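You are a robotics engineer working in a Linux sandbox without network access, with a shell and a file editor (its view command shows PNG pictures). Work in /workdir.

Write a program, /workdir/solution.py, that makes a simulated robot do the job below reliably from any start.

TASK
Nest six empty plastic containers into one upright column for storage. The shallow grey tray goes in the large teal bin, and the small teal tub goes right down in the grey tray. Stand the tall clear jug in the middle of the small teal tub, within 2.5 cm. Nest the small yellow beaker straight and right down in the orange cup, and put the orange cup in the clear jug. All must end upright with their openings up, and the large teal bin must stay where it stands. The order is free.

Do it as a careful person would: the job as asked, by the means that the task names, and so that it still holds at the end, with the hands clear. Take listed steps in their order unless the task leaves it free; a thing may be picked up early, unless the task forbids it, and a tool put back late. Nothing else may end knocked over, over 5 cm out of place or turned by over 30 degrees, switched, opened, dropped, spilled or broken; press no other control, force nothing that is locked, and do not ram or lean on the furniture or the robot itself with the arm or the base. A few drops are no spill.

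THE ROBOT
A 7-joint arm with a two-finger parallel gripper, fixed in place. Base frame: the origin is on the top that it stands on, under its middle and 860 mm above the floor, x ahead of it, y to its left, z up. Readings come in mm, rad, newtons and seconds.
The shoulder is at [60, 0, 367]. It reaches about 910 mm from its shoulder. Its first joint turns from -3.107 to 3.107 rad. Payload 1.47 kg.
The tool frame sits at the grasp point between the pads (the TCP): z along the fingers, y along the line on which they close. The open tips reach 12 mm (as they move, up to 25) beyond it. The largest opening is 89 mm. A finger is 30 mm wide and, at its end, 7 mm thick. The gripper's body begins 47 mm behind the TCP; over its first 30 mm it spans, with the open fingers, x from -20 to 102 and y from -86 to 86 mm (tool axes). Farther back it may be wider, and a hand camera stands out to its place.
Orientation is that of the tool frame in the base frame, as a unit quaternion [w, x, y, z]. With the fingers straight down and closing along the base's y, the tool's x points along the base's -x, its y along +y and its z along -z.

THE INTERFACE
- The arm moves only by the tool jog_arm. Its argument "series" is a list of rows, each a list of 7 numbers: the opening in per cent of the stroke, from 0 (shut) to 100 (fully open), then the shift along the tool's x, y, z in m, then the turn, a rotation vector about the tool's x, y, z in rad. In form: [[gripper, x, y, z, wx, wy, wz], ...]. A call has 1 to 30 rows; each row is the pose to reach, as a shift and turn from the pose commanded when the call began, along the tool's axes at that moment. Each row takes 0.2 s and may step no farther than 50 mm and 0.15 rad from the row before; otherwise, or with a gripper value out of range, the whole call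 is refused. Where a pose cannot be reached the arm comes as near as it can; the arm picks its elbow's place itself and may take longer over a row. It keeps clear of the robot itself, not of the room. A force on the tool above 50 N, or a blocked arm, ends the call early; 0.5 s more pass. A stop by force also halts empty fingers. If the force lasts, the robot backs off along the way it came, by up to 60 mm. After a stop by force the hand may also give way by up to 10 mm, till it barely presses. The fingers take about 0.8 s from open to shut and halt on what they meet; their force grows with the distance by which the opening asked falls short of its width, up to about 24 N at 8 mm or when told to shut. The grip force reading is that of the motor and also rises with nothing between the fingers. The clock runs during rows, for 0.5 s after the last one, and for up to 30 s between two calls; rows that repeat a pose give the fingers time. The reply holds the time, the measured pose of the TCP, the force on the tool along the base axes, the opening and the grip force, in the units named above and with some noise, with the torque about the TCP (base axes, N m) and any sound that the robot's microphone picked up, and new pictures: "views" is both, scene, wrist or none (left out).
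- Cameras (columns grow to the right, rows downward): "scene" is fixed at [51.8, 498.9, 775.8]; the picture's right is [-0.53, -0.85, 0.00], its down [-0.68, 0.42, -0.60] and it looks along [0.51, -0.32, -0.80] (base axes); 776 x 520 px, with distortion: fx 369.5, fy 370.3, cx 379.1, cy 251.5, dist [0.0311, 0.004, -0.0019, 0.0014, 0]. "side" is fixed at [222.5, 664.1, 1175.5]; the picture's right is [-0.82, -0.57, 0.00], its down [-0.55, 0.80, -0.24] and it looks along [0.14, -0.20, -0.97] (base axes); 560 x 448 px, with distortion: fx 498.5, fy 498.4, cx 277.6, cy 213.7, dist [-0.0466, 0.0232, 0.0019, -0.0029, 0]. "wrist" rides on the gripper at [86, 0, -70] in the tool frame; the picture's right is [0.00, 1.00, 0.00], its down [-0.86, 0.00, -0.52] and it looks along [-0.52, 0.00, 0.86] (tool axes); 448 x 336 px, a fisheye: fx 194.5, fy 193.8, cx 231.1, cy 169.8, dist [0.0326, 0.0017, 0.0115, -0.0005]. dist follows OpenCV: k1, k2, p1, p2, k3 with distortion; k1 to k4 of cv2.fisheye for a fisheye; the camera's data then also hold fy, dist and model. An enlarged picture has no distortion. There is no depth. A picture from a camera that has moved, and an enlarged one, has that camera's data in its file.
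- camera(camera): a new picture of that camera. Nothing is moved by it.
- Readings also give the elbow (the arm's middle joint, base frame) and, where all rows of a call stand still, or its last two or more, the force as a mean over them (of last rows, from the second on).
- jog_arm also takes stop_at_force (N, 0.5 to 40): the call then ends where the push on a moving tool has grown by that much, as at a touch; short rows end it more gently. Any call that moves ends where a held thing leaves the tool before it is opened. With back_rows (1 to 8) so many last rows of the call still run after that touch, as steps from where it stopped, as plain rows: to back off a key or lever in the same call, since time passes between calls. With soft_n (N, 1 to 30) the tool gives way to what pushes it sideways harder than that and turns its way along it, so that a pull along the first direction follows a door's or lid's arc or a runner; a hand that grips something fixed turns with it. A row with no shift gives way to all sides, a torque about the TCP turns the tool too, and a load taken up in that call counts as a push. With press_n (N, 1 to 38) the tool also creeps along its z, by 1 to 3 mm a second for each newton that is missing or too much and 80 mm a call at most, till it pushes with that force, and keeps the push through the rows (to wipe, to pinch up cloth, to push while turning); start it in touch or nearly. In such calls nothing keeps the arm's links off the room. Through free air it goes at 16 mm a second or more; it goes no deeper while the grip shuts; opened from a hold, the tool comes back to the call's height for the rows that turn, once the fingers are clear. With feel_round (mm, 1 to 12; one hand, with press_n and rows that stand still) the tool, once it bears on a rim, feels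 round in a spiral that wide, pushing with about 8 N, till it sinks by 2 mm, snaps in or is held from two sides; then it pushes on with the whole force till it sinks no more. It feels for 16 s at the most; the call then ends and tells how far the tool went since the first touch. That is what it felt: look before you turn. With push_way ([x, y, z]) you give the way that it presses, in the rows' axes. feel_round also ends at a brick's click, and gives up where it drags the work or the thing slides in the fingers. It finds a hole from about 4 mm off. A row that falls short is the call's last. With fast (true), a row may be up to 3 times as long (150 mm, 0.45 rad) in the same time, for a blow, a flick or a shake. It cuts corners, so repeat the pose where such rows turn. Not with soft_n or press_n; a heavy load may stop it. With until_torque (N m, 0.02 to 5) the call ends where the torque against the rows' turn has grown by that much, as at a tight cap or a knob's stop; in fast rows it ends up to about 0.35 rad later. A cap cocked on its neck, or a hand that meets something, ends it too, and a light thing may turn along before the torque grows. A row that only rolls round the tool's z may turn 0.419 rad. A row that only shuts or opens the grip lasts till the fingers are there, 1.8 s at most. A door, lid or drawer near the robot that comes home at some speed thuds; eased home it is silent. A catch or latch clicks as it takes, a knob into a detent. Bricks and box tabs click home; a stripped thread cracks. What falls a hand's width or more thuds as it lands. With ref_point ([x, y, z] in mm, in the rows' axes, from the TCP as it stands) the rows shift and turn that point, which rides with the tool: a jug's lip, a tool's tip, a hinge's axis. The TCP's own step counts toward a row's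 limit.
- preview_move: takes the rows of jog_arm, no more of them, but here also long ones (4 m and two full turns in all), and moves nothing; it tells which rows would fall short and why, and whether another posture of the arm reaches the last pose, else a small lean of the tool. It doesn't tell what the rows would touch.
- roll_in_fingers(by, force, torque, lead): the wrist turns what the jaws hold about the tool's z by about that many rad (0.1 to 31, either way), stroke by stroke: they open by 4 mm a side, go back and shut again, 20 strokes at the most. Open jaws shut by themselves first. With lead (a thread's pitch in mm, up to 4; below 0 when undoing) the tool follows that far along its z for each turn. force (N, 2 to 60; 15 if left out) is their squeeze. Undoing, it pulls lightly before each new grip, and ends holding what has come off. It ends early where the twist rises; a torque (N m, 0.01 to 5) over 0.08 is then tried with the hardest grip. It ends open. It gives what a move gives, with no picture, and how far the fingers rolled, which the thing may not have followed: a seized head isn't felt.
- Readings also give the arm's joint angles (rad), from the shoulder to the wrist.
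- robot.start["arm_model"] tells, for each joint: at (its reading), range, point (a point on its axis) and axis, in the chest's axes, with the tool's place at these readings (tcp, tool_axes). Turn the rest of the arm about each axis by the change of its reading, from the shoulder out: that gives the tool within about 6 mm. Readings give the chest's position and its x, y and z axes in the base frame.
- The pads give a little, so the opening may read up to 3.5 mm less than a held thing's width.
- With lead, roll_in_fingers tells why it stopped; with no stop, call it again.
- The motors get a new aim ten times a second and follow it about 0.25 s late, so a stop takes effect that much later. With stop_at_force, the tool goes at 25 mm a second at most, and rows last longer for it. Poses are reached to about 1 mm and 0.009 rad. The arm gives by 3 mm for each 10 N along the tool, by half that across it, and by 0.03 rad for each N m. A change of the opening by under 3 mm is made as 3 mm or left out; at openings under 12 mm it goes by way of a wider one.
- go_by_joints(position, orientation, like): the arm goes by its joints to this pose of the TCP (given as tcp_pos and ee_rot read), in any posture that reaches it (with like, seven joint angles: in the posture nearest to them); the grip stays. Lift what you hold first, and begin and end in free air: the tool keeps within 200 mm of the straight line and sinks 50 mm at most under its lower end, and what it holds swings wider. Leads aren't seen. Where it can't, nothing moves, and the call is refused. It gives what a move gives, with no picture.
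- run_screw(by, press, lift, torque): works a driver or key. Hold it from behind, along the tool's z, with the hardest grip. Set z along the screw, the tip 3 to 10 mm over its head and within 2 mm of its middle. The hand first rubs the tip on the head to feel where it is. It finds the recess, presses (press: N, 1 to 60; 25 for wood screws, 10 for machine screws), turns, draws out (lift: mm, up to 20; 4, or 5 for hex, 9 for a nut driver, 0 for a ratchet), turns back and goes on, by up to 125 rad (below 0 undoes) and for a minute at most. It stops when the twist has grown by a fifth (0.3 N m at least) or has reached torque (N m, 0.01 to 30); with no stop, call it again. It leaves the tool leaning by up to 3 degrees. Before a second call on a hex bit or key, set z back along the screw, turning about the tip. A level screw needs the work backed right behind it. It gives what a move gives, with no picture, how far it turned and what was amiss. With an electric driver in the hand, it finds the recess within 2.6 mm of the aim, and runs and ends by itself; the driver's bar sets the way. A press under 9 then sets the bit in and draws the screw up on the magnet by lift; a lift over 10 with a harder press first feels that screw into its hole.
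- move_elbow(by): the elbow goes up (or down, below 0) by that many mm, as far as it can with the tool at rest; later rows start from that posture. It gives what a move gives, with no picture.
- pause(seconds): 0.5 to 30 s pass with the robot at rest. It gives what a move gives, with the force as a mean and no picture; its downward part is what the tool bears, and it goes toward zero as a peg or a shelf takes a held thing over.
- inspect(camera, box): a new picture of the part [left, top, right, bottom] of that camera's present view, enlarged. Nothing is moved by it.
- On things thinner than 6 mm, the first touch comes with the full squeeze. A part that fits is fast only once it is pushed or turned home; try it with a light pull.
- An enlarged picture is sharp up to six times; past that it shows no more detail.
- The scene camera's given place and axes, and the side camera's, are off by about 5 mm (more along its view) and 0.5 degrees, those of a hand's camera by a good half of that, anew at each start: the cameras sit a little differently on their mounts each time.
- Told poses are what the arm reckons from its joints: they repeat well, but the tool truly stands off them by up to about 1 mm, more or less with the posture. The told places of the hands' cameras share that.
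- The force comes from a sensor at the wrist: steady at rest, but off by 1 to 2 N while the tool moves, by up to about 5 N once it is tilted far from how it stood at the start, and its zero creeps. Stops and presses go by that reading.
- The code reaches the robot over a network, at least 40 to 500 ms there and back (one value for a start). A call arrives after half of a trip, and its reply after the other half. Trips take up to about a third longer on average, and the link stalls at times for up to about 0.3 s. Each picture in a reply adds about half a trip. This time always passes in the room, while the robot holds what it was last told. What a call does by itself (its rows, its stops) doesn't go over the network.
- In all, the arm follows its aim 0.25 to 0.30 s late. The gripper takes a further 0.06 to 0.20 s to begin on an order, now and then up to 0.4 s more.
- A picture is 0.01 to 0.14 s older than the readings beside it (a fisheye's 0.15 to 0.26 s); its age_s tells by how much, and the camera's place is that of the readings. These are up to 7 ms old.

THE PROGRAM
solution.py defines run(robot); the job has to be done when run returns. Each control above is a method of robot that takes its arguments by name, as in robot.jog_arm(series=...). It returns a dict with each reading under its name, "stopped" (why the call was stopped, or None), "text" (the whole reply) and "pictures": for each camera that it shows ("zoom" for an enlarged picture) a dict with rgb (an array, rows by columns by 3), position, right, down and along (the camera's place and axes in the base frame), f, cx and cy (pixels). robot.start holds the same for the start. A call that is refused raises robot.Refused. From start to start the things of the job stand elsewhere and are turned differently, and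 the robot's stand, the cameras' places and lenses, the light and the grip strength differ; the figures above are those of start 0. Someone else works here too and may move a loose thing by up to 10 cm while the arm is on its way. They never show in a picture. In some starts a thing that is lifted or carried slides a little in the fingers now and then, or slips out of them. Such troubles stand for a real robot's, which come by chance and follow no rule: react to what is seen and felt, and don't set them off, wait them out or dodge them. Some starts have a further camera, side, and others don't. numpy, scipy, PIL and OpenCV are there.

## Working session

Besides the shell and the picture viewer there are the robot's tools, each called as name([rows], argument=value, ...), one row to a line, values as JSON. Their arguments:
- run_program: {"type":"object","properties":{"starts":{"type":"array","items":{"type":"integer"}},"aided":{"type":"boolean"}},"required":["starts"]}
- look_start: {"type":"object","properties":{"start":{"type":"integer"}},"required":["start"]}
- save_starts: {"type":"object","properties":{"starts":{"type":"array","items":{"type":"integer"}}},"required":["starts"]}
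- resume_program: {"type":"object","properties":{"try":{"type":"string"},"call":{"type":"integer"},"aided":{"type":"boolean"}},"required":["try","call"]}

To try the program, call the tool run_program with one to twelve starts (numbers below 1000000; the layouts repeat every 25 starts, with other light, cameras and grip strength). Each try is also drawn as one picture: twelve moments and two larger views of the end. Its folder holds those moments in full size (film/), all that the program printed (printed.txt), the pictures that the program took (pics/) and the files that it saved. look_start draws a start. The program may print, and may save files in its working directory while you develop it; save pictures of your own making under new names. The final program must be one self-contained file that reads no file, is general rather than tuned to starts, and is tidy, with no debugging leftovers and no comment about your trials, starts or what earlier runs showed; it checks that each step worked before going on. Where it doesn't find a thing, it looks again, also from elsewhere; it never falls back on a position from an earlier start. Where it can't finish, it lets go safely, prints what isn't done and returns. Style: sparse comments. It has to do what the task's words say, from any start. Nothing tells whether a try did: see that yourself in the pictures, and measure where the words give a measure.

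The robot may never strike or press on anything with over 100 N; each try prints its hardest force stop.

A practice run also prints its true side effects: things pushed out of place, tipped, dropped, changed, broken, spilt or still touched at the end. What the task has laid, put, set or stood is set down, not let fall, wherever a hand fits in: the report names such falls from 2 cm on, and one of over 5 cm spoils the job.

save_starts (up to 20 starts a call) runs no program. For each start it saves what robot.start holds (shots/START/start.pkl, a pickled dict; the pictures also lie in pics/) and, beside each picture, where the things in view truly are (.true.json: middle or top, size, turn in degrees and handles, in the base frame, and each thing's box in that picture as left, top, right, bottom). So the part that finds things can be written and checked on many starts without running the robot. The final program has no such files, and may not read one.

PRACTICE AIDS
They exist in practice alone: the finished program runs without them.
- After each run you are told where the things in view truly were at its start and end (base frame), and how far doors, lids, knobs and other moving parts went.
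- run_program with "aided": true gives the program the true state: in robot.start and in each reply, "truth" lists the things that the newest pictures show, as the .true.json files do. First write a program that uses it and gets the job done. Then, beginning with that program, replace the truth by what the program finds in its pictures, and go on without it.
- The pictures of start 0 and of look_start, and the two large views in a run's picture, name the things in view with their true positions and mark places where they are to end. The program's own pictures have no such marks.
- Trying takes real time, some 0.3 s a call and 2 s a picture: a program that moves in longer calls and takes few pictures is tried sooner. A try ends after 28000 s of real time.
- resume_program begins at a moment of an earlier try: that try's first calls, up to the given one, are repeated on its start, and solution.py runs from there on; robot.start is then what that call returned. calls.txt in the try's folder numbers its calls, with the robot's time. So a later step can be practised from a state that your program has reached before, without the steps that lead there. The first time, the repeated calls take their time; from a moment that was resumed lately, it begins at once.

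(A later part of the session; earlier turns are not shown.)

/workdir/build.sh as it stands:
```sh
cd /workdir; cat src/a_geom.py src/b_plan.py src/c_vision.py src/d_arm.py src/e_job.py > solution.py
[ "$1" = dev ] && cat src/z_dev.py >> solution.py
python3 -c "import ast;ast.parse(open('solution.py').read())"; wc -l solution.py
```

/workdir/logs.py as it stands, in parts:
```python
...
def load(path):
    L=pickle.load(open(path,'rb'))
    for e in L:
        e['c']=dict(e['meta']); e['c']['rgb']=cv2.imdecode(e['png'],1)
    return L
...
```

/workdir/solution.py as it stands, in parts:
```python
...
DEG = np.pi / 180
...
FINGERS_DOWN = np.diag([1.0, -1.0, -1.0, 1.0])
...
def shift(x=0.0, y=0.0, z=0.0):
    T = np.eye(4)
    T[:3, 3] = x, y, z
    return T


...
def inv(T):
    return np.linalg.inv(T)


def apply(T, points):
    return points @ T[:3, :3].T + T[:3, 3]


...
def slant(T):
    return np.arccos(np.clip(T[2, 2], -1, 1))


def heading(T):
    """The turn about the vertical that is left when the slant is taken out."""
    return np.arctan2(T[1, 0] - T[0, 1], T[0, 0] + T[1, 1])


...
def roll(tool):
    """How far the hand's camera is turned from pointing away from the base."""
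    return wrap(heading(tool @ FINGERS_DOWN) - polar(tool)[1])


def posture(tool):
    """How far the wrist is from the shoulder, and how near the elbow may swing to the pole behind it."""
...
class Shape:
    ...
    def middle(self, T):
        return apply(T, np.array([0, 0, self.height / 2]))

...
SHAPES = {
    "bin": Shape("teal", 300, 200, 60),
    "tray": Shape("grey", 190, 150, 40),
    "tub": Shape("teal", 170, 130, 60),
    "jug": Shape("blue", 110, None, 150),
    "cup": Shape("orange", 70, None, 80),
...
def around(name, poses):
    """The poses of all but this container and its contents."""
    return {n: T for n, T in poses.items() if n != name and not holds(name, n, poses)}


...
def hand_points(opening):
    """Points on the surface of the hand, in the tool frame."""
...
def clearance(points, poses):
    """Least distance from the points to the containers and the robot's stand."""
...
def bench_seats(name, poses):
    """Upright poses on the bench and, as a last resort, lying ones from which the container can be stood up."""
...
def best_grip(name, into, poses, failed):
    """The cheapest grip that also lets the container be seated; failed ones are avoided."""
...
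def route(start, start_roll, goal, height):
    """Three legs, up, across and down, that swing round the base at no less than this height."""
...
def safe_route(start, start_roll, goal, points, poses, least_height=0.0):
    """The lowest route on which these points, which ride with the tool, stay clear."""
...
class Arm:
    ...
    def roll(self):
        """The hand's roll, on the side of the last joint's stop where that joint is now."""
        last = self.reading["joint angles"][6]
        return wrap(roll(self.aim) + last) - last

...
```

```bash
cd /workdir && cat src/e_job.py; cat src/z_dev.py src/z_drop.py build_drop.sh res.sh
```

```text
# ---------------------------------------------------------------- the bench

# Slack of a fit along x, y and z and about them.
STANDING = (99, 99, 15, 0.05, 0.05, 99)
ASKEW = (99, 99, 30, 30, 30, 99)
NUDGED = (99, 99, 0.3, 0.05, 0.05, 99)
RESTING = (99, 99, 2, 0.05, 0.05, 99)
PINCHED = (50, 1.5, 50, 2, 50, 2)


class Bench:
    """What is known of the containers, and the looking that keeps it true.

    Poses are in the base frame; those of the load, outermost first, are in the tool frame.
    """

    def __init__(self, robot, arm):
        self.robot, self.arm = robot, arm
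        self.poses = {}
        self.load = {}
        self.mount = np.eye(4)
        self.fixed = [camera for camera in ("scene", "side") if camera in robot.start["pictures"]]
        self.first = [View(picture, hand=self.hand()) for picture in robot.start["pictures"].values()]
        self.wide, self.wide_tool = View(robot.start["pictures"]["wrist"]), arm.pose
        self.seen = None

    def hand(self):
        return apply(self.arm.pose, hand_points(round(self.arm.width)))

    def view(self, camera="wrist"):
        picture = self.robot.camera(camera=camera)["pictures"][camera]
        return View(picture, self.mount if camera == "wrist" else np.eye(4), self.hand())

    def close_up(self, name):
        points = apply(self.wide_tool @ inv(self.arm.pose) @ self.poses[name], SHAPES[name].surface)
        pixels, size = self.wide.project(points), np.array(self.wide.rgb.shape[1::-1])
        corners = np.clip(pixels.min(0) - 18, 0, size - 40), np.clip(pixels.max(0) + 18, 40, size)
        picture = self.robot.inspect(camera="wrist", box=np.int32(corners).ravel().tolist())["pictures"]["zoom"]
        return View(picture, self.mount, self.hand())

    def contents(self, name):
        return [n for n in SHAPES if holds(name, n, self.poses)]

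    def record(self, name, T):
        """Notes a container's pose; what it holds goes with it."""
        if name in self.poses:
            turned = heading(inv(self.poses[name]) @ T)
            T = T @ turn(z=-turned if SHAPES[name].round else np.pi * (abs(turned) > np.pi / 2))
            for n in self.contents(name):
                self.poses[n] = T @ inv(self.poses[name]) @ self.poses[n]
        self.poses[name] = T

    def fit(self, name, view, slack, span, T=None):
        shape, T = SHAPES[name], self.poses[name] if T is None else T
        others = {n: P for n, P in self.poses.items() if n != name}
        others.update({n: self.arm.pose @ P for n, P in self.load.items()})
        if lying(T):
            return Fit(name, T, view, around(name, self.poses), shift(*shape.middle(T)), slack, span)
        slack = (*slack[:5], 0.05) if shape.round else slack
        return Fit(name, T, view, others, T @ shift(z=shape.height), slack, span)

    def measure(self, name, view):
        """The best fit near the container's last pose: standing, or else askew or on its side."""
        shape, T = SHAPES[name], self.poses[name]
        fits = [self.fit(name, view, STANDING, 20, T if lying(T) else upright(T))]
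        if fits[0].support < 0.85 and not shape.round:
            fits.append(self.fit(name, view, ASKEW, 20))
        elif fits[0].support < 0.72 and name in SMALL:
            x, y, _ = shape.middle(T)
            fits += [self.fit(name, view, RESTING, 25, shape.on_side(x, y, yaw)) for yaw in TURNS[::3]]
        return max(fits, key=lambda fit: fit.support * fit.count)

    def travel(self, goal, least_height=0.0):
        points = [hand_points(round(width)) for width in {self.arm.width, max(self.arm.width, self.arm.opening)}]
        points += [apply(P, SHAPES[n].surface) for n, P in self.load.items()]
        legs = safe_route(self.arm.aim, self.arm.roll, goal, np.vstack(points), self.poses, least_height)
        self.arm.follow(legs, 32 if self.load else 42)

    def bring_camera(self, goal, least_height):
        self.arm.opening = STROKE
        with suppress(Short):
            self.travel(goal, least_height)

    def look(self, name, rolled=0.0):
        """Measures a container from close above; returns whether it is there."""
        for _ in range(3):
            before = self.poses[name]
            self.bring_camera(viewpoint(name, before, self.poses, rolled), 200)
            self.seen = self.close_up(name)
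            fit = self.measure(name, self.seen)
            if fit.support < (0.55 if SHAPES[name].round else 0.65) or fit.count < 60 or fit.pose[2, 3] < -15:
                return False
            self.record(name, fit.pose)
            if apart(before, self.poses[name])[0] < 15:
                break
        return True

    def station(self, azimuth, radius=380, height=450, tilt=5 * DEG):
        place = shift(SHOULDER[0]) @ turn(z=azimuth) @ shift(radius, 0, height)
        self.bring_camera(place @ turn(y=-tilt) @ FINGERS_DOWN, 400)

    def overview(self, azimuth):
        """Views of the bench in this direction, from two high poses of the hand and from the fixed cameras."""
        self.station(azimuth)
        self.arm.square_up()
        near = self.view()
        self.station(azimuth, 600, 430, 25 * DEG)
        return [near] + [self.view(camera) for camera in ("wrist", *self.fixed)]

    def find(self, names, azimuth):
        """Searches the bench for these containers, from further sides if need be."""
        missing = list(names)
        for aside in (0, 0.6, -0.6):
            views = self.overview(azimuth + aside)
            guesses = {name: candidates(name, views) for name in missing}
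            for name, poses in guesses.items():
                self.record(name, poses[0])
            missing = [name for name, poses in guesses.items() if not any(self.holds_up(name, T) for T in poses)]
            if not missing:
                return
        raise Lost(f"not found: {', '.join(missing)}")

    def holds_up(self, name, T):
        self.record(name, T)
        try:
            return self.look(name)
        except NoWay:
            return False

    def survey(self):
        azimuths = [polar(candidates(name, self.first, count=1)[0])[1] for name in SHAPES]
        self.find(SHAPES, np.median(azimuths) + 0.1)
        self.calibrate()
        for T in self.poses.values():
            T[2, 3] = 0

    def calibrate(self):
        """Finds how the hand's camera sits on its mount: views of the cup from three sides have to agree."""
        for _ in range(3):
            slopes, misses = [], []
            for rolled in (0.0, 1.6, -1.6):
                if self.look("cup", rolled):
                    slopes.append(np.hstack([-self.seen.pose[:3, :3], np.eye(3, 2)]))
                    misses.append(self.poses["cup"][:3, 3])
            if len(slopes) == 3:
                answer, misfit = np.linalg.lstsq(np.vstack(slopes), np.concatenate(misses), rcond=None)[:2]
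                if misfit.sum() < 12:
                    self.mount = shift(*answer[:3])
                    return
            self.confirm("cup")
        raise Lost("the hand's camera gives no consistent views of the cup")

    def shows(self, inner):
        """Whether the last close view shows this container inside the one that was looked at."""
        level = self.fit(inner, self.seen, RESTING, 30).pose
        fit = max(self.fit(inner, self.seen, STANDING, 20), self.fit(inner, self.seen, STANDING, 4, level),
                  key=lambda fit: fit.support)
        if fit.support < 0.6 or fit.count < 30:
            return False
        self.record(inner, fit.pose)
        return True

    def confirm(self, name):
        """Measures a container afresh, with a cup or beaker in it, and searches for what is not there."""
        azimuth = polar(self.poses[name])[1]
        if name == "tray" and holds("tray", "tub", self.poses):
            return
        if not self.look(name):
            self.find([name], azimuth)
        if SHAPES[name].round and not lying(self.poses[name]):
            for inner in self.contents(name):
                if not (self.shows(inner) or any(self.look(name, r) and self.shows(inner) for r in (1.2, -1.2))):
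                    self.find([inner], azimuth)
                    self.confirm(inner)
                    break

    def review(self):
        """Measures everything afresh."""
        self.station(polar(self.arm.aim)[1])
        self.arm.square_up()
        for name in ("bin", "tub", "tray", "jug", "cup", "beaker"):
            if not any(holds(outer, name, self.poses) for outer in ("jug", "cup")):
                self.confirm(name)

    def spot(self, name):
        """Finds a container that has been moved a little, without travelling; returns whether it did."""
        views = [self.view(camera) for camera in ("wrist", *self.fixed)]
        for T in candidates(name, views, self.poses[name][:2, 3], (300, 300)):
            fit = self.fit(name, views[0], STANDING, 16, T)
            if fit.support > 0.6 and fit.count > 50:
                self.record(name, fit.pose)
                return True
        return False


# ---------------------------------------------------------------- the job

class Job:
    def __init__(self, robot):
        self.arm = Arm(robot)
        self.bench = Bench(robot, self.arm)
        self.poses = self.bench.poses
        self.troubles = (Trouble, robot.Refused)
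        self.grip = None
        self.failed = []
        self.wary = True

    def seated(self, name, into):
        if not holds(into, name, self.poses):
            return False
        local = inv(self.poses[into]) @ self.poses[name]
        centred = name != "jug" or np.hypot(*local[:2, 3]) < 15
        return centred and local[2, 3] < FLOOR + 4 and slant(self.poses[name]) < 4 * DEG

    def unfinished(self):
        return [(name, into) for name, into in STEPS if not self.seated(name, into)]

    def rise(self):
        """Goes straight up until the fingers are clear of the containers around them."""
        here = self.arm.aim
        tops = [T[2, 3] + SHAPES[n].height for n, T in self.poses.items()
                if SHAPES[n].outside(apply(inv(T), here[:3, 3])) < 100]
        height = max(tops, default=0) + 55 - here[2, 3]
        if height > 25:
            self.arm.follow([[shift(z=20) @ here]], 8)
        if height > 0:
            self.arm.move(shift(z=height) @ here)

    def give_up_grip(self, reason):
        self.failed.append(self.grip.tool)
        raise Trouble(reason)

    def hover(self, name):
        """Brings the open fingers just above the grip, and makes sure that nothing below them has been moved."""
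        bench, grip = self.bench, self.grip
        self.arm.opening = grip.jaws.wide
        for _ in range(3):
            try:
                bench.travel(grip.above, 190 * (self.arm.aim[2, 3] > 190))
            except (NoWay, Short):
                self.give_up_grip(f"the hand does not get to the {name}")
            view, before = bench.view(), self.poses[name]
            fit = bench.fit(name, view, RESTING, 12)
            if fit.count < 40 and not self.wary:
                break
            if fit.support < 0.47 or fit.count < 40:
                self.give_up_grip(f"the {name} is not below the fingers")
            bench.record(name, fit.pose)
            grip.tool = self.poses[name] @ inv(before) @ grip.tool
            if posture(grip.tool)[0] > WRIST_RANGE[1] + 2:
                raise Trouble(f"the {name} has been moved")
            if apart(before, self.poses[name])[0] < 5:
                break
        for other, T in around(name, self.poses).items():
            nested = any(holds(outer, other, self.poses) for outer in self.poses)
            if self.wary and not nested and apart(T, grip.tool)[0] < 300:
                fit = bench.fit(other, view, NUDGED, 10)
                if fit.count > 80 and fit.support < 0.15:
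                    raise Trouble(f"the {other} has been moved")

    def pick(self, name):
        arm, grip, jaws = self.arm, self.grip, self.grip.jaws
        arm.move(shift(z=jaws.depth + 12) @ grip.tool)
        if arm.feel(grip.tool, 5):
            self.give_up_grip(f"the hand touched something above the {name}")
        arm.jaws(0)
        if not jaws.least < arm.width < jaws.most:
            arm.jaws(max(jaws.wide, arm.width + 8))
            self.give_up_grip(f"the fingers did not shut on the {name}")
        taken = inv(grip.hold) @ inv(self.poses[name])
        self.bench.load = {n: taken @ self.poses.pop(n) for n in [name] + self.bench.contents(name)}
        arm.holding = True
        self.lift(name)

    def lift(self, name):
        """Raises the load a little, after drawing it out if it has rolled under the edge of the stand."""
        points = apply(self.arm.aim @ self.bench.load[name], SHAPES[name].surface)
        away = unit((self.arm.aim[:3, 3] - SHOULDER) * [1, 1, 0])
        if clearance(points, {}) < 0:
            needed = next((d for d in range(10, 80, 5) if clearance(points + d * away, {}) > 10), 80)
            self.arm.move(shift(*needed * away[:2], 4) @ self.arm.aim, 12)
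        self.arm.move(shift(z=25) @ self.arm.aim, 12)

    def watch_load(self, name, view):
        """Measures how the container sits in the fingers."""
        tool, load = self.arm.pose, self.bench.load
        fits = [Fit(name, tool @ load[name], view, self.poses, tool, PINCHED, span) for span in (4, 10, 25)]
        fit = max(fits, key=lambda fit: fit.support - 0.005 * np.linalg.norm(fit.change))
        if fit.support < 0.22:
            self.give_up_grip(f"the {name} sits badly in the fingers")
        slid = inv(tool) @ fit.pose @ inv(load[name])
        load.update({n: slid @ P for n, P in load.items()})

    def watch_target(self, into, view):
        """Checks that the container below is still where it was measured."""
        fit = self.bench.fit(into, view, NUDGED, 8)
        if fit.count > 60 and fit.support < 0.3:
            self.arm.move(shift(z=110) @ self.arm.aim)
            if not self.bench.spot(into):
                raise Trouble(f"the {into} has been moved")
        elif fit.count > 60 and fit.support > 0.5 and (SHAPES[into].round or apart(fit.start, fit.pose)[0] > 4):
            self.bench.record(into, fit.pose)

    def watch(self, name, into):
        view = self.bench.view()
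        self.watch_load(name, view)
        self.watch_target(into, view)

    def line_up(self, name, into):
        """Brings the load over its seat and corrects until both agree; returns the tool's pose at the seat."""
        arm, shape = self.arm, SHAPES[name]
        for attempt in range(6):
            hold = inv(self.bench.load[name])
            seat = best_seat(name, into, hold, self.grip.jaws.loose, self.poses, arm.aim)[1]
            if seat is None:
                self.give_up_grip(f"there is no way to seat the {name}")
            top = max(apply(T, SHAPES[n].surface)[:, 2].max() for n, T in self.poses.items()
                      if n == into or holds(n, into, self.poses))
            above = shift(z=top + 14 - apply(seat, shape.surface)[:, 2].min()) @ seat @ hold
            off, angle = apart(arm.aim, above)
            if attempt and off < 4 and angle < 2 * DEG:
                arm.move(above)
                return seat @ hold
            self.bench.travel(above)
            self.watch(name, into)
        self.give_up_grip(f"the {name} does not stay in line with the {into}")

    def insert(self, name, into):
        arm = self.arm
        self.watch_load(name, self.bench.view())
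        for _ in range(3):
            goal = self.line_up(name, into)
            above = arm.aim
            if not arm.feel(shift(z=9) @ goal, 5):
                # In the jug the hand would touch first, and its knuckles need room to spread.
                tight = name == "cup"
                if arm.feel(shift(z=-2 if tight else -5) @ goal, 2, 3) and tight:
                    arm.move(shift(z=2) @ arm.aim)
                return
            arm.move(above)
            self.watch(name, into)
        self.give_up_grip(f"the {name} does not go down into the {into}")

    def set_down(self):
        """Lowers the load until it bears on something."""
        lowest = min(apply(self.arm.aim @ P, SHAPES[n].surface)[:, 2].min() for n, P in self.bench.load.items())
        self.arm.feel(shift(z=-lowest - 10) @ self.arm.aim, 3, 3)

    def release(self):
        """Lets go, and expects the load to stand upright on the floor below it."""
        arm, load = self.arm, self.bench.load
        name, held = next(iter(load.items()))
        x, y, _ = SHAPES[name].middle(arm.pose @ held)
        floors = [T[2, 3] + FLOOR for n, T in self.poses.items() if holds(n, name, {n: T, name: shift(x, y, T[2, 3])})]
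        standing = shift(x, y, max(floors, default=0)) @ turn(z=heading(arm.pose @ held))
        self.poses.update({n: standing @ inv(held) @ P for n, P in load.items()})
        self.bench.load, arm.holding = {}, False
        arm.jaws(max(self.grip.jaws.loose, arm.width + 5))

    def take(self, name, into):
        self.grip = best_grip(name, into, self.poses, self.failed)
        self.hover(name)
        self.pick(name)

    def stand_up(self, name):
        self.take(name, bench_seats(name, self.poses))
        try:
            self.bench.travel(shift(z=25) @ self.grip.seat @ self.grip.hold)
        except (NoWay, Short):
            self.give_up_grip(f"the {name} cannot be turned upright from this grip")
        self.set_down()
        self.release()
        self.rise()
        self.bench.confirm(name)

    def nest(self, name, into):
        for part in (into, name):
            self.bench.confirm(part)
            if lying(self.poses[part]):
                self.stand_up(part)
                return
        self.take(name, into)
        self.insert(name, into)
        self.release()
        self.rise()
        if name == "jug":
            self.bench.look(into)
        self.bench.confirm(into if name in SMALL else name)
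        if not self.seated(name, into):
            raise Trouble(f"the {name} is not seated in the {into}")

    def recover(self):
        """Puts back what is still held, and gets the hand clear."""
        with suppress(*self.troubles):
            if self.arm.holding:
                self.bench.travel(shift(z=30) @ self.grip.tool)
        with suppress(*self.troubles):
            if self.arm.holding:
                self.set_down()
        with suppress(*self.troubles):
            if self.bench.load:
                self.release()
            self.rise()

    def run(self):
        look, surveyed, dead_ends = self.bench.survey, False, 0
        for _ in range(30):
            try:
                if look:
                    look()
                look, surveyed = None, True
                if not self.unfinished():
                    return
                self.nest(*self.unfinished()[0])
                self.wary, dead_ends = True, 0
            except self.troubles as trouble:
                self.recover()
                dead_ends += isinstance(trouble, NoWay)
                if dead_ends > 3:
                    raise Lost(trouble)
                print(f"Trying again: {trouble}.")
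                look, self.wary = self.bench.review if surveyed else self.bench.survey, False
        raise Lost("too many attempts")


def run(robot):
    job = Job(robot)
    try:
        job.run()
    except Lost as reason:
        print(f"Stopped: {reason}.")
    for name, into in job.unfinished():
        print(f"Not done: the {name} is not seated in the {into}.")


import pickle, traceback, sys, time
TRUE={'bin':'room caddy','tray':'lotion tray','tub':'capsule tub','jug':'litre jug','cup':'measuring cup','beaker':'small beaker'}
def wrist_distance(T): return posture(T)[0]
LOG=[]; ST={'job':None,'truth':{},'depth':0,'last':None}
def say(*a):
    j=ST['job']; print('%4.0f'%(j.arm.reading['time'] if j else 0),*a,file=open('say.txt','a'))
def brief(T): return '%s y%.0f t%.1f'%(np.round(T[:3,3],1),heading(T)/DEG,slant(T)/DEG)
def tru(n):
    t=ST['truth'].get(TRUE[n]); return ' TRUE %s y%d t%d'%(t['centre'],t['yaw'],t['tilt']) if t else ''
class Spy:
    def __init__(s,r):
        s.r=r; s.start=dict(r.start); s.Refused=r.Refused
        if 'wrist' not in (s.start.get('pictures') or {}): s.start['pictures']={c:r.camera(camera=c)['pictures'][c] for c in ('scene','wrist')}
    def keep(s,o,cam):
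        for t in o.get('truth') or []:
            if 'size' in t: ST['truth'][t['name']]=t
        c=list(o['pictures'].values())[0]; j=ST['job']; f=sys._getframe(3)
        tag=f.f_code.co_name+' '+str(f.f_locals.get('name',''))
        LOG.append(dict(tag=tag,cam=cam,meta={k:v for k,v in c.items() if k!='rgb'},png=cv2.imencode('.png',c['rgb'])[1],truth=o.get('truth'),tool=j.arm.pose,width=j.arm.width,poses=dict(j.poses),load=dict(j.bench.load),mount=j.bench.mount,time=j.arm.reading['time']))
        return o
    def camera(s,**k): return s.keep(s.r.camera(**k),k['camera'])
    def inspect(s,**k): return s.keep(s.r.inspect(**k),k['camera'])
    def jog_arm(s,**k):
        o=s.r.jog_arm(**k)
        if o['stopped']: say('   stop:',o['stopped'][:90],o['tcp_pos'],o['wrist_force'],o['gripper_width'],o.get('sound') or '')
        return o
    def __getattr__(s,k): return getattr(s.r,k)
_fit=Fit.__init__
def fit_init(s,name,T,*a):
    _fit(s,name,T,*a); f=sys._getframe(1)
    while f.f_code.co_name in('fit','<genexpr>','<listcomp>','measure'): f=f.f_back
    P=s.pose@shift(z=SHAPES[name].height/2)
    if f.f_code.co_name=='hover' and name!=f.f_locals['name'] and (s.support>.4 or s.count<80): return
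    say('  fit #%d %s %s s%.2f n%d'%(len(LOG)-1,f.f_code.co_name,name,s.support,s.count),np.round(s.change,1),brief(P),tru(name))
Fit.__init__=fit_init
def trace(cls,m,after=None):
    g=getattr(cls,m)
    def w(s,*a,**k):
        say(m,*[x for x in a if isinstance(x,(str,list)) and len(x)<9])
        try: r=g(s,*a,**k)
        except Exception as e: say('  RAISED in',m,repr(e)); raise
        if after: say('  ->',after(s,r,*a))
        return r
    setattr(cls,m,w)
trace(Arm,'square_up',lambda s,r:np.round(s.reading['joint angles'],1)); trace(Job,'nest'); trace(Job,'recover'); trace(Job,'stand_up'); trace(Bench,'review'); trace(Bench,'find'); trace(Bench,'spot')
trace(Bench,'calibrate',lambda s,r:(np.round(s.mount[:3,3],1),np.round(rotvec(s.mount)/DEG,2)))
trace(Job,'hover',lambda s,_,*a:(lambda g:'grip cost %.1f roll %.0f slant %.0f/%.0f wd %.0f hold %s'%(g.cost,roll(g.tool)/DEG,slant(g.tool@FINGERS_DOWN)/DEG,slant(g.hold@FINGERS_DOWN)/DEG,wrist_distance(g.tool),np.round(g.hold[:3,3])))(s.grip))
trace(Job,'pick',lambda s,r,*a:(s.arm.width,s.arm.reading['wrist_force']))
trace(Job,'line_up',lambda s,r,*a:'goal %s wd %.0f'%(np.round(r[:3,3],1),wrist_distance(r)))
trace(Job,'release',lambda s,r,*a:(s.arm.reading['tcp_pos'],s.arm.reading['wrist_force']))
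_Job=Job.__init__
def job_init(s,r): _Job(s,r); ST['job']=s
Job.__init__=job_init
_run=run
def run(robot):
    t0=time.process_time()
    try: _run(Spy(robot))
    except Exception: traceback.print_exc(file=sys.stdout); say(traceback.format_exc())
    finally:
        j=ST['job']; say('END cpu %.0f'%(time.process_time()-t0),j.unfinished(),{n:brief(T) for n,T in j.poses.items()}); pickle.dump(LOG,open('log.pkl','wb'))

DROP,KEEP=DROPSPEC
STEPS[:]=[s for s in STEPS if s[0] in KEEP]
_send=Arm.send
def send(s,poses,**o):
    j=ST['job']; f=sys._getframe(1); names=set()
    while f: names.add(f.f_code.co_name); f=f.f_back
    if s.holding and 'line_up' in names and 'travel' in names and not ST.get('dropped') and next(iter(j.bench.load)) in DROP:
        rng=np.random.default_rng(int(abs(sum(s.robot.start['pictures']['scene']['position']))*100))
        name=next(iter(j.bench.load))
        if name==DROP[int(rng.integers(len(DROP)))]:
            ST['dropped']=1; k=int(rng.integers(3,max(4,min(len(poses),30)-2))); part=poses[:k+2]; back=inv(s.aim); w=min(89,s.width+14)
            rows=[[0 if i<k-1 else 100*w/STROKE,*((back@T)[:3,3]/1000),*rotvec(back@T)] for i,T in enumerate(part)]
            s.reading=s.robot.jog_arm(series=np.array(rows).tolist()); s.aim=s.pose; s.holding=False
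            say('DROPPED',name,k,len(poses),s.reading['tcp_pos']); raise Trouble('test drop')
    return _send(s,poses,**o)
Arm.send=send
cd /workdir; sh build.sh dev; sed "s/DROPSPEC/$1/" src/z_drop.py >> solution.py
# short result per run folder
for d in runs/$1_start*; do echo "== $d $(grep -c . $d/say.txt) $(grep DROPPED $d/say.txt | cut -c1-70) | $(grep -c 'stand_up beaker' $d/say.txt) standups | $(grep END $d/say.txt | cut -c1-50)"; grep "RAISED in nest\|RAISED in find\|Traceback\|Error" $d/say.txt | cut -c1-130 | head -${2:-6}; done
```

```bash
cd /workdir && sh res.sh 024 8; echo; grep -v "  fit" runs/024_start201/say.txt | cut -c1-190 | head -90
```

```text
== runs/024_start200 140   63 DROPPED beaker 6 19 [261.2, 143.3, 195.7] | 0 standups |  143 END cpu 17 [('beaker', 'cup')] {'bin': '[3.90
  63   RAISED in nest Trouble('test drop')
 143   RAISED in find Lost('not found: beaker')
== runs/024_start201 759  127 DROPPED beaker 19 23 [284.4, 50.6, 216.5] | 28 standups | 1455 END cpu 114 [('beaker', 'cup')] {'bin': '[7.0
  62   RAISED in nest Trouble('the beaker is not below the fingers')
 127   RAISED in nest Trouble('test drop')
 195   RAISED in nest Trouble('the beaker cannot be turned upright from this grip')
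 259   RAISED in nest Trouble('the beaker cannot be turned upright from this grip')
 323   RAISED in nest Trouble('the beaker cannot be turned upright from this grip')
 386   RAISED in nest Trouble('the load slipped out of the fingers')
 439   RAISED in nest Trouble('the hand touched something above the beaker')
 540   RAISED in nest Trouble('the hand touched something above the beaker')
== runs/024_start202 134   70 DROPPED beaker 10 18 [365.2, 268.9, 195.8] | 4 standups |  252 END cpu 21 [('beaker', 'cup')] {'bin': '[3.54
  70   RAISED in nest Trouble('test drop')
 147   RAISED in nest NoWay('there is no way to grip the beaker')
 180   RAISED in nest NoWay('there is no way to grip the beaker')
 214   RAISED in nest NoWay('there is no way to grip the beaker')
 249   RAISED in nest NoWay('there is no way to grip the beaker')
== runs/024_start203 167   62 DROPPED beaker 3 19 [269.8, -10.3, 189.2] | 3 standups |  283 END cpu 23 [] {'bin': '[800.9 200.9   2. ] y4
  62   RAISED in nest Trouble('test drop')
 122   RAISED in nest Trouble('the load slipped out of the fingers')
== runs/024_start205 112  106 DROPPED beaker 7 22 [218.1, 238.8, 239.3] | 0 standups |  181 END cpu 15 [] {'bin': '[466.5 698.6   1.1] y4
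  50   RAISED in nest Trouble('the beaker is not below the fingers')
 106   RAISED in nest Trouble('test drop')
== runs/024_start206 44   65 DROPPED beaker 13 18 [295.7, -104.6, 183.7] | 0 standups |   89 END cpu 10 [] {'bin': '[767.9 193.2   1.8] y7
  65   RAISED in nest Trouble('test drop')
== runs/024_start207 110   70 DROPPED beaker 3 17 [118.1, -195.0, 190.9] | 2 standups |  219 END cpu 16 [] {'bin': '[ 6.358e+02 -3.542e+02
  70   RAISED in nest Trouble('test drop')
== runs/024_start210 122   75 DROPPED beaker 5 20 [230.6, -79.1, 195.7] | 2 standups |  256 END cpu 18 [] {'bin': '[ 8.105e+02  1.926e+02
  75   RAISED in nest Trouble('test drop')
== runs/024_start211 159   75 DROPPED beaker 4 20 [211.9, -141.8, 195.2] | 3 standups |  320 END cpu 21 [] {'bin': '[ 6.373e+02 -3.552e+02
  75   RAISED in nest Trouble('test drop')
 186   RAISED in nest Trouble('the beaker cannot be turned upright from this grip')
== runs/024_start213 45   72 DROPPED beaker 15 19 [384.6, -112.6, 178.0] | 0 standups |   97 END cpu 10 [] {'bin': '[7.009e+02 1.993e+02 1
  72   RAISED in nest Trouble('test drop')
== runs/024_start216 165   91 DROPPED beaker 15 21 [237.1, -389.9, 192.6] | 0 standups |  188 END cpu 19 [] {'bin': '[ 6.420e+02 -3.897e+02
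  49   RAISED in nest Trouble('the hand does not get to the beaker')
  91   RAISED in nest Trouble('test drop')
 188   RAISED in find Lost('not found: cup')
== runs/024_start220 134   63 DROPPED beaker 8 21 [327.5, -12.0, 196.0] | 2 standups |  228 END cpu 19 [] {'bin': '[7.508e+02 2.011e+02 1
  63   RAISED in nest Trouble('test drop')

   0 find
   9 square_up
  11   -> [ 0.1 -0.4 -0.   2.1  0.   1.3 -0. ]
  37 calibrate
  51   -> (array([1.2, 0.2, 0.7]), array([0., 0., 0.]))
  51 nest beaker cup
  59 hover beaker
  62   RAISED in hover Trouble('the beaker is not below the fingers')
  62   RAISED in nest Trouble('the beaker is not below the fingers')
  62 recover
  65 review
  69 square_up
  70   -> [-0.2 -0.4  0.   2.1 -0.   1.4  0. ]
  91 find ['beaker']
  96 square_up
  97   -> [-0.2 -0.4  0.   2.1  0.   1.3 -0. ]
 106 nest beaker cup
 112 hover beaker
 116   -> grip cost 0.2 roll 32 slant 0/0 wd 160 hold [ 0.  0. 81.]
 116 pick beaker
 124   -> (58.5, [-0.8, -0.6, -0.6])
 124 line_up beaker cup
 124    stop: stopped in row 5: the held thing left the tool; the commanded pose is now the measured one [284.4, 50.6, 216.5] [0.1, -0.7, -0.3] 17.2 
 127 DROPPED beaker 19 23 [284.4, 50.6, 216.5]
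 127   RAISED in line_up Trouble('test drop')
 127   RAISED in nest Trouble('test drop')
 127 recover
 127 release
 129   -> ([284.2, 50.3, 216.1], [0.1, -0.7, 0.0])
 129 review
 133 square_up
 134   -> [ 0.2 -0.4  0.   2.1  0.   1.4 -0. ]
 154 find ['beaker']
 159 square_up
 160   -> [ 0.2 -0.4  0.   2.1  0.   1.4 -0. ]
 171 nest beaker cup
 177 stand_up beaker
 177 hover beaker
 185   -> grip cost 13.6 roll -134 slant 30/90 wd 194 hold [-24.   0.  35.]
 185 pick beaker
 195   -> (70.0, [-1.5, -0.7, -1.2])
 195   RAISED in stand_up Trouble('the beaker cannot be turned upright from this grip')
 195   RAISED in nest Trouble('the beaker cannot be turned upright from this grip')
 195 recover
 197    stop: stopped in row 12: the force on the tool changed by as much as was asked; the commanded po [369.3, -15.6, 50.7] [-1.7, -0.7, 0.1] 70.0 
 200 release
 202   -> ([369.3, -15.6, 50.6], [-1.5, -0.3, -0.6])
 207 review
 213 square_up
 215   -> [-0.  -0.4 -0.   2.1 -0.   1.4  0. ]
 238 nest beaker cup
 243 stand_up beaker
 243 hover beaker
 249   -> grip cost 15.4 roll 47 slant 45/90 wd 199 hold [-24.   0.  35.]
 249 pick beaker
 259   -> (70.5, [-1.6, -0.7, -1.1])
 259   RAISED in stand_up Trouble('the beaker cannot be turned upright from this grip')
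 259   RAISED in nest Trouble('the beaker cannot be turned upright from this grip')
 259 recover
 261    stop: stopped in row 13: the force on the tool changed by as much as was asked; the commanded po [367.7, -17.5, 47.8] [-1.6, -0.5, 0.1] 70.5 
 264 release
 266   -> ([367.6, -17.6, 47.7], [-1.8, -0.7, -0.4])
 271 review
 276 square_up
 277   -> [-0.1 -0.4  0.   2.1  0.   1.4 -0. ]
 300 nest beaker cup
 306 stand_up beaker
 306 hover beaker
 314   -> grip cost 19.6 roll -133 slant 30/90 wd 196 hold [-24.   0.  35.]
 314 pick beaker
 323   -> (70.5, [-1.6, -0.3, -1.2])
 323   RAISED in stand_up Trouble('the beaker cannot be turned upright from this grip')
 323   RAISED in nest Trouble('the beaker cannot be turned upright from this grip')
 323 recover
 323    stop: stopped in row 4: the held thing left the tool; the commanded pose is now the measured one [369.7, -16.0, 80.6] [-1.5, -0.3, -0.7] 56.8 
 325 release
 327   -> ([369.8, -16.0, 80.6], [-1.6, -0.4, -0.8])
 332 review
 338 square_up
 340   -> [-0.  -0.4 -0.   2.1 -0.   1.4  0. ]
 363 nest beaker cup
 368 stand_up beaker
 368 hover beaker
 374   -> grip cost 18.7 roll 56 slant 30/90 wd 216 hold [-24.   0.  35.]
 374 pick beaker
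 383   -> (70.5, [-1.5, -0.4, -0.6])
 383    stop: stopped in row 5: the held thing left the tool; the commanded pose is now the measured one [383.5, -19.6, 195.3] [-1.8, -0.7, -0.3] 0.0 
 386   RAISED in stand_up Trouble('the load slipped out of the fingers')
 386   RAISED in nest Trouble('the load slipped out of the fingers')
 386 recover
```

```bash
cd /workdir && sh build.sh && cat > t_route.py <<'EOF'
import pickle,sys,numpy as np
from solution import *
np.set_printoptions(precision=1,suppress=True)
L=pickle.load(open(f'runs/{sys.argv[1]}/log.pkl','rb'))
i=[k for k,e in enumerate(L) if e['time']<=float(sys.argv[2])][-1]
e=L[i]; poses=dict(e['poses']); print(i,e['tag'],e['time'])
for n,T in poses.items(): print(n,SHAPES[n].middle(T),heading(T)/DEG,slant(T)/DEG,T[:3,2])
name='beaker'
g=best_grip(name,bench_seats(name,poses),poses,[])
print('grip',g.tool[:3,3],roll(g.tool)/DEG,slant(g.tool@FINGERS_DOWN)/DEG,posture(g.tool))
goal=shift(z=25)@g.seat@g.hold
print('seat',g.seat[:3,3],slant(g.seat)/DEG,'goal',goal[:3,3],roll(goal)/DEG,slant(goal@FINGERS_DOWN)/DEG,posture(goal))
start=shift(z=25)@g.tool
others=around(name,poses)
pts=np.vstack([hand_points(70),apply(inv(g.hold),SHAPES[name].surface)])
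def gap(T):
    p=apply(T,pts); return min(clearance(p,others),p[:,2].min()-5)
print(gap(start),gap(goal))
for h in (100,200,300,400):
    legs=route(start,roll(start),goal,h)
    print(h,[[round(gap(T)) for T in leg] for leg in legs])
try: safe_route(start,roll(start),goal,pts,others); print('ok')
except NoWay as x: print(x)
EOF
python3 t_route.py 024_start201 186; python3 t_route.py 024_start211 180; grep -n "stand_up\|hover\|grip cost\|RAISED" runs/024_start211/say.txt | cut -c1-150
```

```text
1330 solution.py
45 hover beaker 185.2
bin [702.3 202.6  30.1] -0.2894560857273996 0.00027219717834923453 [-0. -0.  1.]
tray [880.9 -52.2  20.6] 15.31472524009135 0.00033527876974378986 [-0.  0.  1.]
tub [639.3 -19.1  30.1] 78.11490537668834 0.0010742912030988017 [0. 0. 1.]
jug [420.5  60.4  75.1] 7.994041980253342e-11 0.0001918275682516351 [0. 0. 1.]
cup [ 440.6 -103.9   40. ] -3.705635605935145e-10 0.00034969196982950735 [ 0. -0.  1.]
beaker [379.7  -7.7  30.4] 45.226447501957416 87.02033356882367 [ 0.7 -0.7  0.1]
grip [370.  -14.9  51.2] -135.06760633400555 30.133896046877236 (np.float64(193.47620152602758), np.float64(414.26756934586143))
seat [470.1 -18.8  25.3] 87.0 goal [503.8 -18.8  76.2] -87.56824523545454 3.0000000000000444 (np.float64(358.58824123023265), np.float64(397.18362710766445))
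-0.12791620090142697 10.273633989452748
100 [[-1, -1], [-3, -3, -3, -3, -2, 7, 15], [16, 10]]
200 [[-1, -2, -3, -3, -2, 0, 9], [3, 1, 0, 1, 2, 11, 24], [19, 18, 19, 20, 17, 15, 10]]
300 [[-1, -2, -3, -3, -2, 0, 14, 31, 49, 60, 60, 60], [60, 60, 60, 60, 60, 60, 60], [60, 60, 53, 39, 27, 19, 18, 19, 20, 18, 15, 10]]
400 [[-1, -2, -3, -3, -2, 2, 16, 34, 52, 60, 60, 60, 60, 60, 60, 60, 60], [60, 60, 60, 60, 60, 60, 60], [60, 60, 60, 60, 60, 60, 60, 56, 42, 28, 20, 18, 19, 20, 18, 15, 10]]
there is no clear way
36 hover beaker 174.6
bin [ 637.4 -355.8   30.5] 134.9971177704412 0.00029740381144496424 [0. 0. 1.]
tray [ 541.5 -619.3   20.9] 1.487636777271468 0.00044687690360721745 [0. 0. 1.]
tub [ 372.8 -441.5   30.3] 125.69724417167473 0.0028326957716746036 [0. 0. 1.]
jug [ 402.8 -252.7   75. ] -9.743213504512335e-13 4.192193790261168e-05 [0. 0. 1.]
cup [ 172.7 -319.7   40. ] -1.9973214759836294e-09 0.00031453535612745506 [-0. -0.  1.]
beaker [ 258.6 -160.4   29.5] 90.30532775818644 86.99011571181599 [0.  1.  0.1]
grip [ 259.  -143.9   36.1] -55.469449953945464 41.99011571181599 (np.float64(182.96604398704804), np.float64(426.7427776937886))
seat [ 254.3 -168.3    0. ] 8.537736462515939e-07 goal [ 255.8 -173.9   76.8] -33.38127342298047 45.00000000000001 (np.float64(368.3621269573928), np.float64(419.52670259695924))
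21.317434993904953 19.999999999999993
100 [[41, 54], [56, 53, 49, 46, 43, 41, 39, 37, 36, 35, 34, 34, 34, 35, 34, 31, 28, 24, 22], [21, 20]]
200 [[41, 54, 60, 60, 60, 60, 60], [60, 60, 60, 60, 60, 60, 60, 60, 60, 60, 60, 60, 60, 60, 60, 60, 60, 60, 55], [51, 51, 41, 27, 21, 21, 20]]
300 [[41, 54, 60, 60, 60, 60, 60, 60, 60, 60, 60, 60], [60, 60, 60, 60, 60, 60, 60, 60, 60, 60, 60, 60, 60, 60, 60, 60, 60, 60, 60], [60, 60, 60, 60, 58, 52, 51, 44, 29, 21, 22, 20]]
400 [[41, 55, 60, 60, 60, 60, 60, 60, 60, 60, 60, 60, 60, 60, 60, 60, 60], [60, 60, 60, 60, 60, 60, 60, 60, 60, 60, 60, 60, 60, 60, 60, 60, 60, 60, 60], [60, 60, 60, 60, 60, 60, 60, 60, 60, 60, 52, 51, 45, 30, 21, 22, 20]]
ok
18:  61 hover beaker
19:  64   fit #15 hover beaker s0.82 n175 [ 0.2  0.4 -0.1 -0.  -0.   0. ] [ 202.5 -133.5   34.7] y0 t0.0  TRUE [202.0, -134.0, 35.0] y43 t0
20:  64   -> grip cost 1.1 roll -2 slant 8/8 wd 160 hold [ 3.  0. 81.]
28:  75   RAISED in line_up Trouble('test drop')
29:  75   RAISED in nest Trouble('test drop')
66: 127 stand_up beaker
67: 127 hover beaker
68: 132   fit #31 hover beaker s0.93 n148 [-0.5  0.  -1.1  0.   0.   0.2] [206.9 -80.7  29. ] y-45 t87.0  TRUE [206.0, -80.0, 27.0] y40 t88
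69: 132   -> grip cost 1.2 roll -27 slant 38/125 wd 261 hold [-7.  0. 41.]
88: 167 stand_up beaker
89: 167 hover beaker
90: 175   fit #36 hover beaker s0.87 n142 [-0.6  0.1 -0.8  0.   0.   0.2] [ 258.  -160.3   28.6] y91 t87.0  TRUE [257.0, -160.0, 27.0] y5 t88
91: 175   -> grip cost 1.6 roll -55 slant 42/45 wd 182 hold [-6.  0. 52.]
94: 186   RAISED in stand_up Trouble('the beaker cannot be turned upright from this grip')
95: 186   RAISED in nest Trouble('the beaker cannot be turned upright from this grip')
121: 234 stand_up beaker
122: 234 hover beaker
123: 242   fit #46 hover beaker s0.93 n154 [-1.8  4.6 -1.   0.  -0.   0. ] [ 257.6 -156.    28.6] y89 t87.0  TRUE [258.0, -160.0, 27.0] y4 t88
124: 242   -> grip cost 1.8 roll 123 slant 32/55 wd 172 hold [-7.  0. 51.]
134: 283 hover beaker
135: 287   fit #50 hover beaker s0.86 n173 [-0.1  0.4  0.4  0.  -0.   0. ] [ 274.7 -184.3   34.8] y-90 t0.0  TRUE [274.0, -185.0, 35.0] y-107 t0
136: 287   -> grip cost 0.1 roll -34 slant 0/0 wd 211 hold [ 0.  0. 81.]
```

```bash
cd /workdir && sed -n 88,97p runs/024_start211/say.txt | cut -c1-220; echo; sed -n 1,200p runs/024_start216/say.txt | grep -n "" | sed -n 14,75p | cut -c1-170; ls runs/024_start216 runs/024_start216/film; python3 t_route.py 024_start202 150
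```

```text
 167 stand_up beaker
 167 hover beaker
 175   fit #36 hover beaker s0.87 n142 [-0.6  0.1 -0.8  0.   0.   0.2] [ 258.  -160.3   28.6] y91 t87.0  TRUE [257.0, -160.0, 27.0] y5 t88
 175   -> grip cost 1.6 roll -55 slant 42/45 wd 182 hold [-6.  0. 52.]
 175 pick beaker
 184   -> (58.9, [0.3, -0.2, -0.7])
 186   RAISED in stand_up Trouble('the beaker cannot be turned upright from this grip')
 186   RAISED in nest Trouble('the beaker cannot be turned upright from this grip')
 186 recover
 188    stop: stopped in row 12: the force on the tool changed by as much as was asked; the commanded po [259.5, -144.1, 35.6] [0.0, -0.3, -0.8] 58.9 

14:  42   -> (array([-0. , -0.4, -0.3]), array([0., 0., 0.]))
15:  42 nest beaker cup
16:  46   fit #13 look cup s0.98 n174 [-0.8 -0.1 -0.2  0.   0.  -0. ] [ 235.9 -387.7   39.8] y-0 t0.0  TRUE [236.0, -387.0, 40.0] y171 t0
17:  48   fit #14 look beaker s0.97 n167 [ 0.7 -0.5 -0.2 -0.  -0.   0. ] [  93.5 -197.3   34.8] y0 t0.0  TRUE [93.0, -198.0, 35.0] y-128 t0
18:  48 hover beaker
19:  49   RAISED in hover Trouble('the hand does not get to the beaker')
20:  49   RAISED in nest Trouble('the hand does not get to the beaker')
21:  49 recover
22:  49 review
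23:  51 square_up
24:  53   -> [-2.2 -0.9  0.9  2.9  0.6  1.3 -0.6]
25:  57   fit #15 look bin s0.99 n396 [-0.9 -0.3  0.1  0.   0.   0.1] [ 642.5 -389.4   30.1] y143 t0.0  TRUE [641.0, -388.0, 30.0] y-37 t0
26:  61   fit #16 look tub s0.98 n390 [ 0.4  0.6  0.8  0.  -0.   0. ] [ 370.6 -485.    30.8] y143 t0.0  TRUE [371.0, -484.0, 30.0] y-37 t0
27:  63   fit #17 look tray s0.79 n302 [-0.5  0.5  1.1 -0.   0.   0. ] [ 557.9 -648.1   21.1] y47 t0.0  TRUE [559.0, -648.0, 20.0] y-133 t0
28:  63   fit #17 look tray s0.79 n301 [-0.2  0.5  1.2 -0.4  1.3 -0.1] [ 558.  -648.    21.2] y47 t0.6  TRUE [559.0, -648.0, 20.0] y-133 t0
29:  66   fit #18 look jug s0.99 n276 [ 0.3 -0.  -0.4 -0.  -0.   0. ] [ 339.3 -254.6   74.6] y0 t0.0  TRUE [339.0, -255.0, 75.0] y135 t0
30:  68   fit #19 look cup s0.98 n174 [ 0.2 -0.1  0.3  0.   0.  -0. ] [ 236.1 -387.8   40.1] y0 t0.0  TRUE [236.0, -387.0, 40.0] y171 t0
31:  71   fit #20 look beaker s0.97 n167 [-0.4  0.2 -0.2 -0.  -0.   0. ] [  93.1 -197.2   34.6] y0 t0.0  TRUE [93.0, -198.0, 35.0] y-128 t0
32:  71 nest beaker cup
33:  73   fit #21 look cup s0.98 n174 [-0.1  0.  -0.   0.   0.  -0. ] [ 236.  -387.7   40.1] y0 t0.0  TRUE [236.0, -387.0, 40.0] y171 t0
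34:  76   fit #22 look beaker s0.97 n167 [ 0.1  0.1 -0.1 -0.  -0.  -0. ] [  93.2 -197.1   34.5] y-0 t0.0  TRUE [93.0, -198.0, 35.0] y-128 t0
35:  76 hover beaker
36:  80   fit #23 hover beaker s0.93 n175 [ 0.3 -0.4  0.4 -0.   0.   0. ] [  93.5 -197.5   34.9] y-0 t0.0  TRUE [93.0, -198.0, 35.0] y-128 t0
37:  80   -> grip cost 1.1 roll -24 slant 8/8 wd 162 hold [ 3.  0. 81.]
38:  80 pick beaker
39:  87   -> (59.5, [0.0, 0.1, -0.1])
40:  87   fit #24 watch_load beaker s0.76 n114 [ 0.1  0.  -0.1  0.1  0.4 -0. ] [  92.8 -197.9   59.9] y-105 t0.7  TRUE [93.0, -198.0, 60.0] y-129 t0
41:  87   fit #24 watch_load beaker s0.76 n114 [ 0.1  0.  -0.1  0.1  0.4 -0. ] [  92.8 -197.8   59.8] y-105 t0.7  TRUE [93.0, -198.0, 60.0] y-129 t0
42:  87   fit #24 watch_load beaker s0.76 n114 [ 0.1  0.  -0.1  0.1  0.4 -0. ] [  92.8 -197.9   59.8] y-105 t0.7  TRUE [93.0, -198.0, 60.0] y-129 t0
43:  87 line_up beaker cup
44:  91 DROPPED beaker 15 21 [237.1, -389.9, 192.6]
45:  91   RAISED in line_up Trouble('test drop')
46:  91   RAISED in nest Trouble('test drop')
47:  91 recover
48:  91 release
49:  92   -> ([237.0, -390.0, 192.6], [-0.4, 0.0, 0.1])
50:  92 review
51:  96 square_up
52:  97   -> [-1.2 -0.4  0.   2.1  0.   1.4 -0. ]
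53: 100   fit #25 look bin s0.99 n396 [ 0.3  0.6 -0.5  0.   0.  -0.1] [ 642.  -389.7   29.6] y143 t0.0  TRUE [641.0, -388.0, 30.0] y-37 t0
54: 103   fit #26 look tub s0.98 n390 [-0.6 -0.2 -0.2  0.  -0.  -0. ] [ 371.2 -485.1   30.7] y143 t0.0  TRUE [371.0, -484.0, 30.0] y-37 t0
55: 106   fit #27 look tray s0.98 n396 [-0.  -1.3  0.2 -0.   0.   0.1] [ 558.8 -649.2   21.4] y47 t0.0  TRUE [559.0, -648.0, 20.0] y-133 t0
56: 110   fit #28 look jug s0.99 n276 [-0.   0.1  0.4 -0.  -0.  -0. ] [ 339.2 -254.5   75.1] y-0 t0.0  TRUE [339.0, -255.0, 75.0] y135 t0
57: 112   fit #29 look cup s0.44 n174 [ 2.4 -0.7  1.2 -0.  -0.  -0. ] [ 238.5 -388.4   41.2] y-0 t0.0  TRUE [238.0, -388.0, 40.0] y173 t0
58: 112   fit #29 look cup s0.19 n166 [  1.7 -12.1   0.7   0.    0.   -2.3] [ 237.7 -399.9   32.6] y-4 t87.0  TRUE [238.0, -388.0, 40.0] y173 t0
59: 112   fit #29 look cup s0.12 n166 [10.7 -5.4  0.7 -0.   0.   9.8] [ 246.8 -393.1   32.6] y61 t87.0  TRUE [238.0, -388.0, 40.0] y173 t0
60: 112   fit #29 look cup s0.23 n166 [-7.8  0.8  0.3 -0.   0.  -5. ] [ 228.2 -387.    32.2] y82 t87.0  TRUE [238.0, -388.0, 40.0] y173 t0
61: 112   fit #29 look cup s0.20 n166 [-5.6 -8.6 -0.  -0.  -0.  -0.1] [ 230.4 -396.4   31.9] y135 t87.0  TRUE [238.0, -388.0, 40.0] y173 t0
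62: 112   fit #29 look cup s0.21 n166 [ 1.4 10.2 -0.3  0.  -0.   1.9] [ 237.4 -377.6   31.6] y-177 t87.0  TRUE [238.0, -388.0, 40.0] y173 t0
63: 112   fit #29 look cup s0.23 n166 [-5.9  5.4  0.2  0.  -0.   4.5] [ 230.1 -382.4   32.1] y-128 t87.0  TRUE [238.0, -388.0, 40.0] y173 t0
64: 112   fit #29 look cup s0.12 n166 [12.  -3.2  1.   0.  -0.  -7.7] [ 248.  -390.9   32.9] y-103 t87.0  TRUE [238.0, -388.0, 40.0] y173 t0
65: 112   fit #29 look cup s0.18 n166 [-4.8 -7.9  0.6  0.   0.  -0.9] [ 231.2 -395.7   32.5] y-46 t87.0  TRUE [238.0, -388.0, 40.0] y173 t0
66: 112 find ['cup']
67: 116 square_up
68: 117   -> [-1.2 -0.4  0.   2.1  0.   1.4 -0. ]
69: 123   fit #34 look cup s0.44 n174 [-4.6 -1.7  1.3 -0.  -0.  -0. ] [ 238.4 -388.7   41.3] y-0 t0.0  TRUE [238.0, -388.0, 40.0] y173 t0
70: 123   fit #34 look cup s0.16 n162 [-4.4  7.4  0.8  0.   0.  -3. ] [ 238.6 -379.6   32.7] y-5 t87.0  TRUE [238.0, -388.0, 40.0] y173 t0
71: 123   fit #34 look cup s0.12 n166 [ 2.9 -5.7  0.2 -0.   0.  13.3] [ 245.9 -392.7   32.1] y67 t87.0  TRUE [238.0, -388.0, 40.0] y173 t0
72: 123   fit #34 look cup s0.22 n166 [-16.2   0.1   0.3  -0.    0.   -5.6] [ 226.8 -386.9   32.3] y81 t87.0  TRUE [238.0, -388.0, 40.0] y173 t0
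73: 123   fit #34 look cup s0.19 n166 [-14.4  -9.4   0.2  -0.   -0.   -3.2] [ 228.6 -396.4   32.1] y130 t87.0  TRUE [238.0, -388.0, 40.0] y173 t0
74: 123   fit #34 look cup s0.19 n166 [-5.6  8.8 -0.1  0.  -0.   0.1] [ 237.4 -378.2   31.8] y-180 t87.0  TRUE [238.0, -388.0, 40.0] y173 t0
75: 123   fit #34 look cup s0.16 n166 [ 2.4 -7.8  0.3  0.  -0.   4.1] [ 245.4 -394.8   32.2] y-128 t87.0  TRUE [238.0, -388.0, 40.0] y173 t0
runs/024_start216:
calls.txt
film
film.png
log.pkl
pics
printed.txt
say.txt
solution.py

runs/024_start216/film:
00_0s.png
01_16s.png
02_27s.png
03_48s.png
04_61s.png
05_80s.png
06_91s.png
07_110s.png
08_120s.png
09_144s.png
10_164s.png
11_188s.png
38 look beaker 147.0
bin [354.1 638.3  30.2] 44.84166644013961 5.1361421707963734e-05 [-0.  0.  1.]
tray [648.1 555.6  20.8] 39.8760076622396 0.0005804084866048096 [-0.  0.  1.]
tub [486.5 401.4  30.4] 35.99623463563317 0.0016396420018884286 [-0.  0.  1.]
jug [257.6 393.7  75. ] 2.545426415176244e-12 7.548054382083206e-05 [-0. -0.  1.]
cup [409.6 279.5  39.9] 5.211793956341786e-09 0.0005256355064527588 [ 0. -0.  1.]
beaker [327.  358.6  29.9] 30.23010432214602 87.01943642848661 [0.5 0.9 0.1]Traceback (most recent call last):
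  File "/workdir/t_route.py", line 9, in <module>
    g=best_grip(name,bench_seats(name,poses),poses,[])
  File "/workdir/solution.py", line 494, in best_grip
    raise NoWay(f"there is no way to grip the {name}")
solution.NoWay: there is no way to grip the beaker
```

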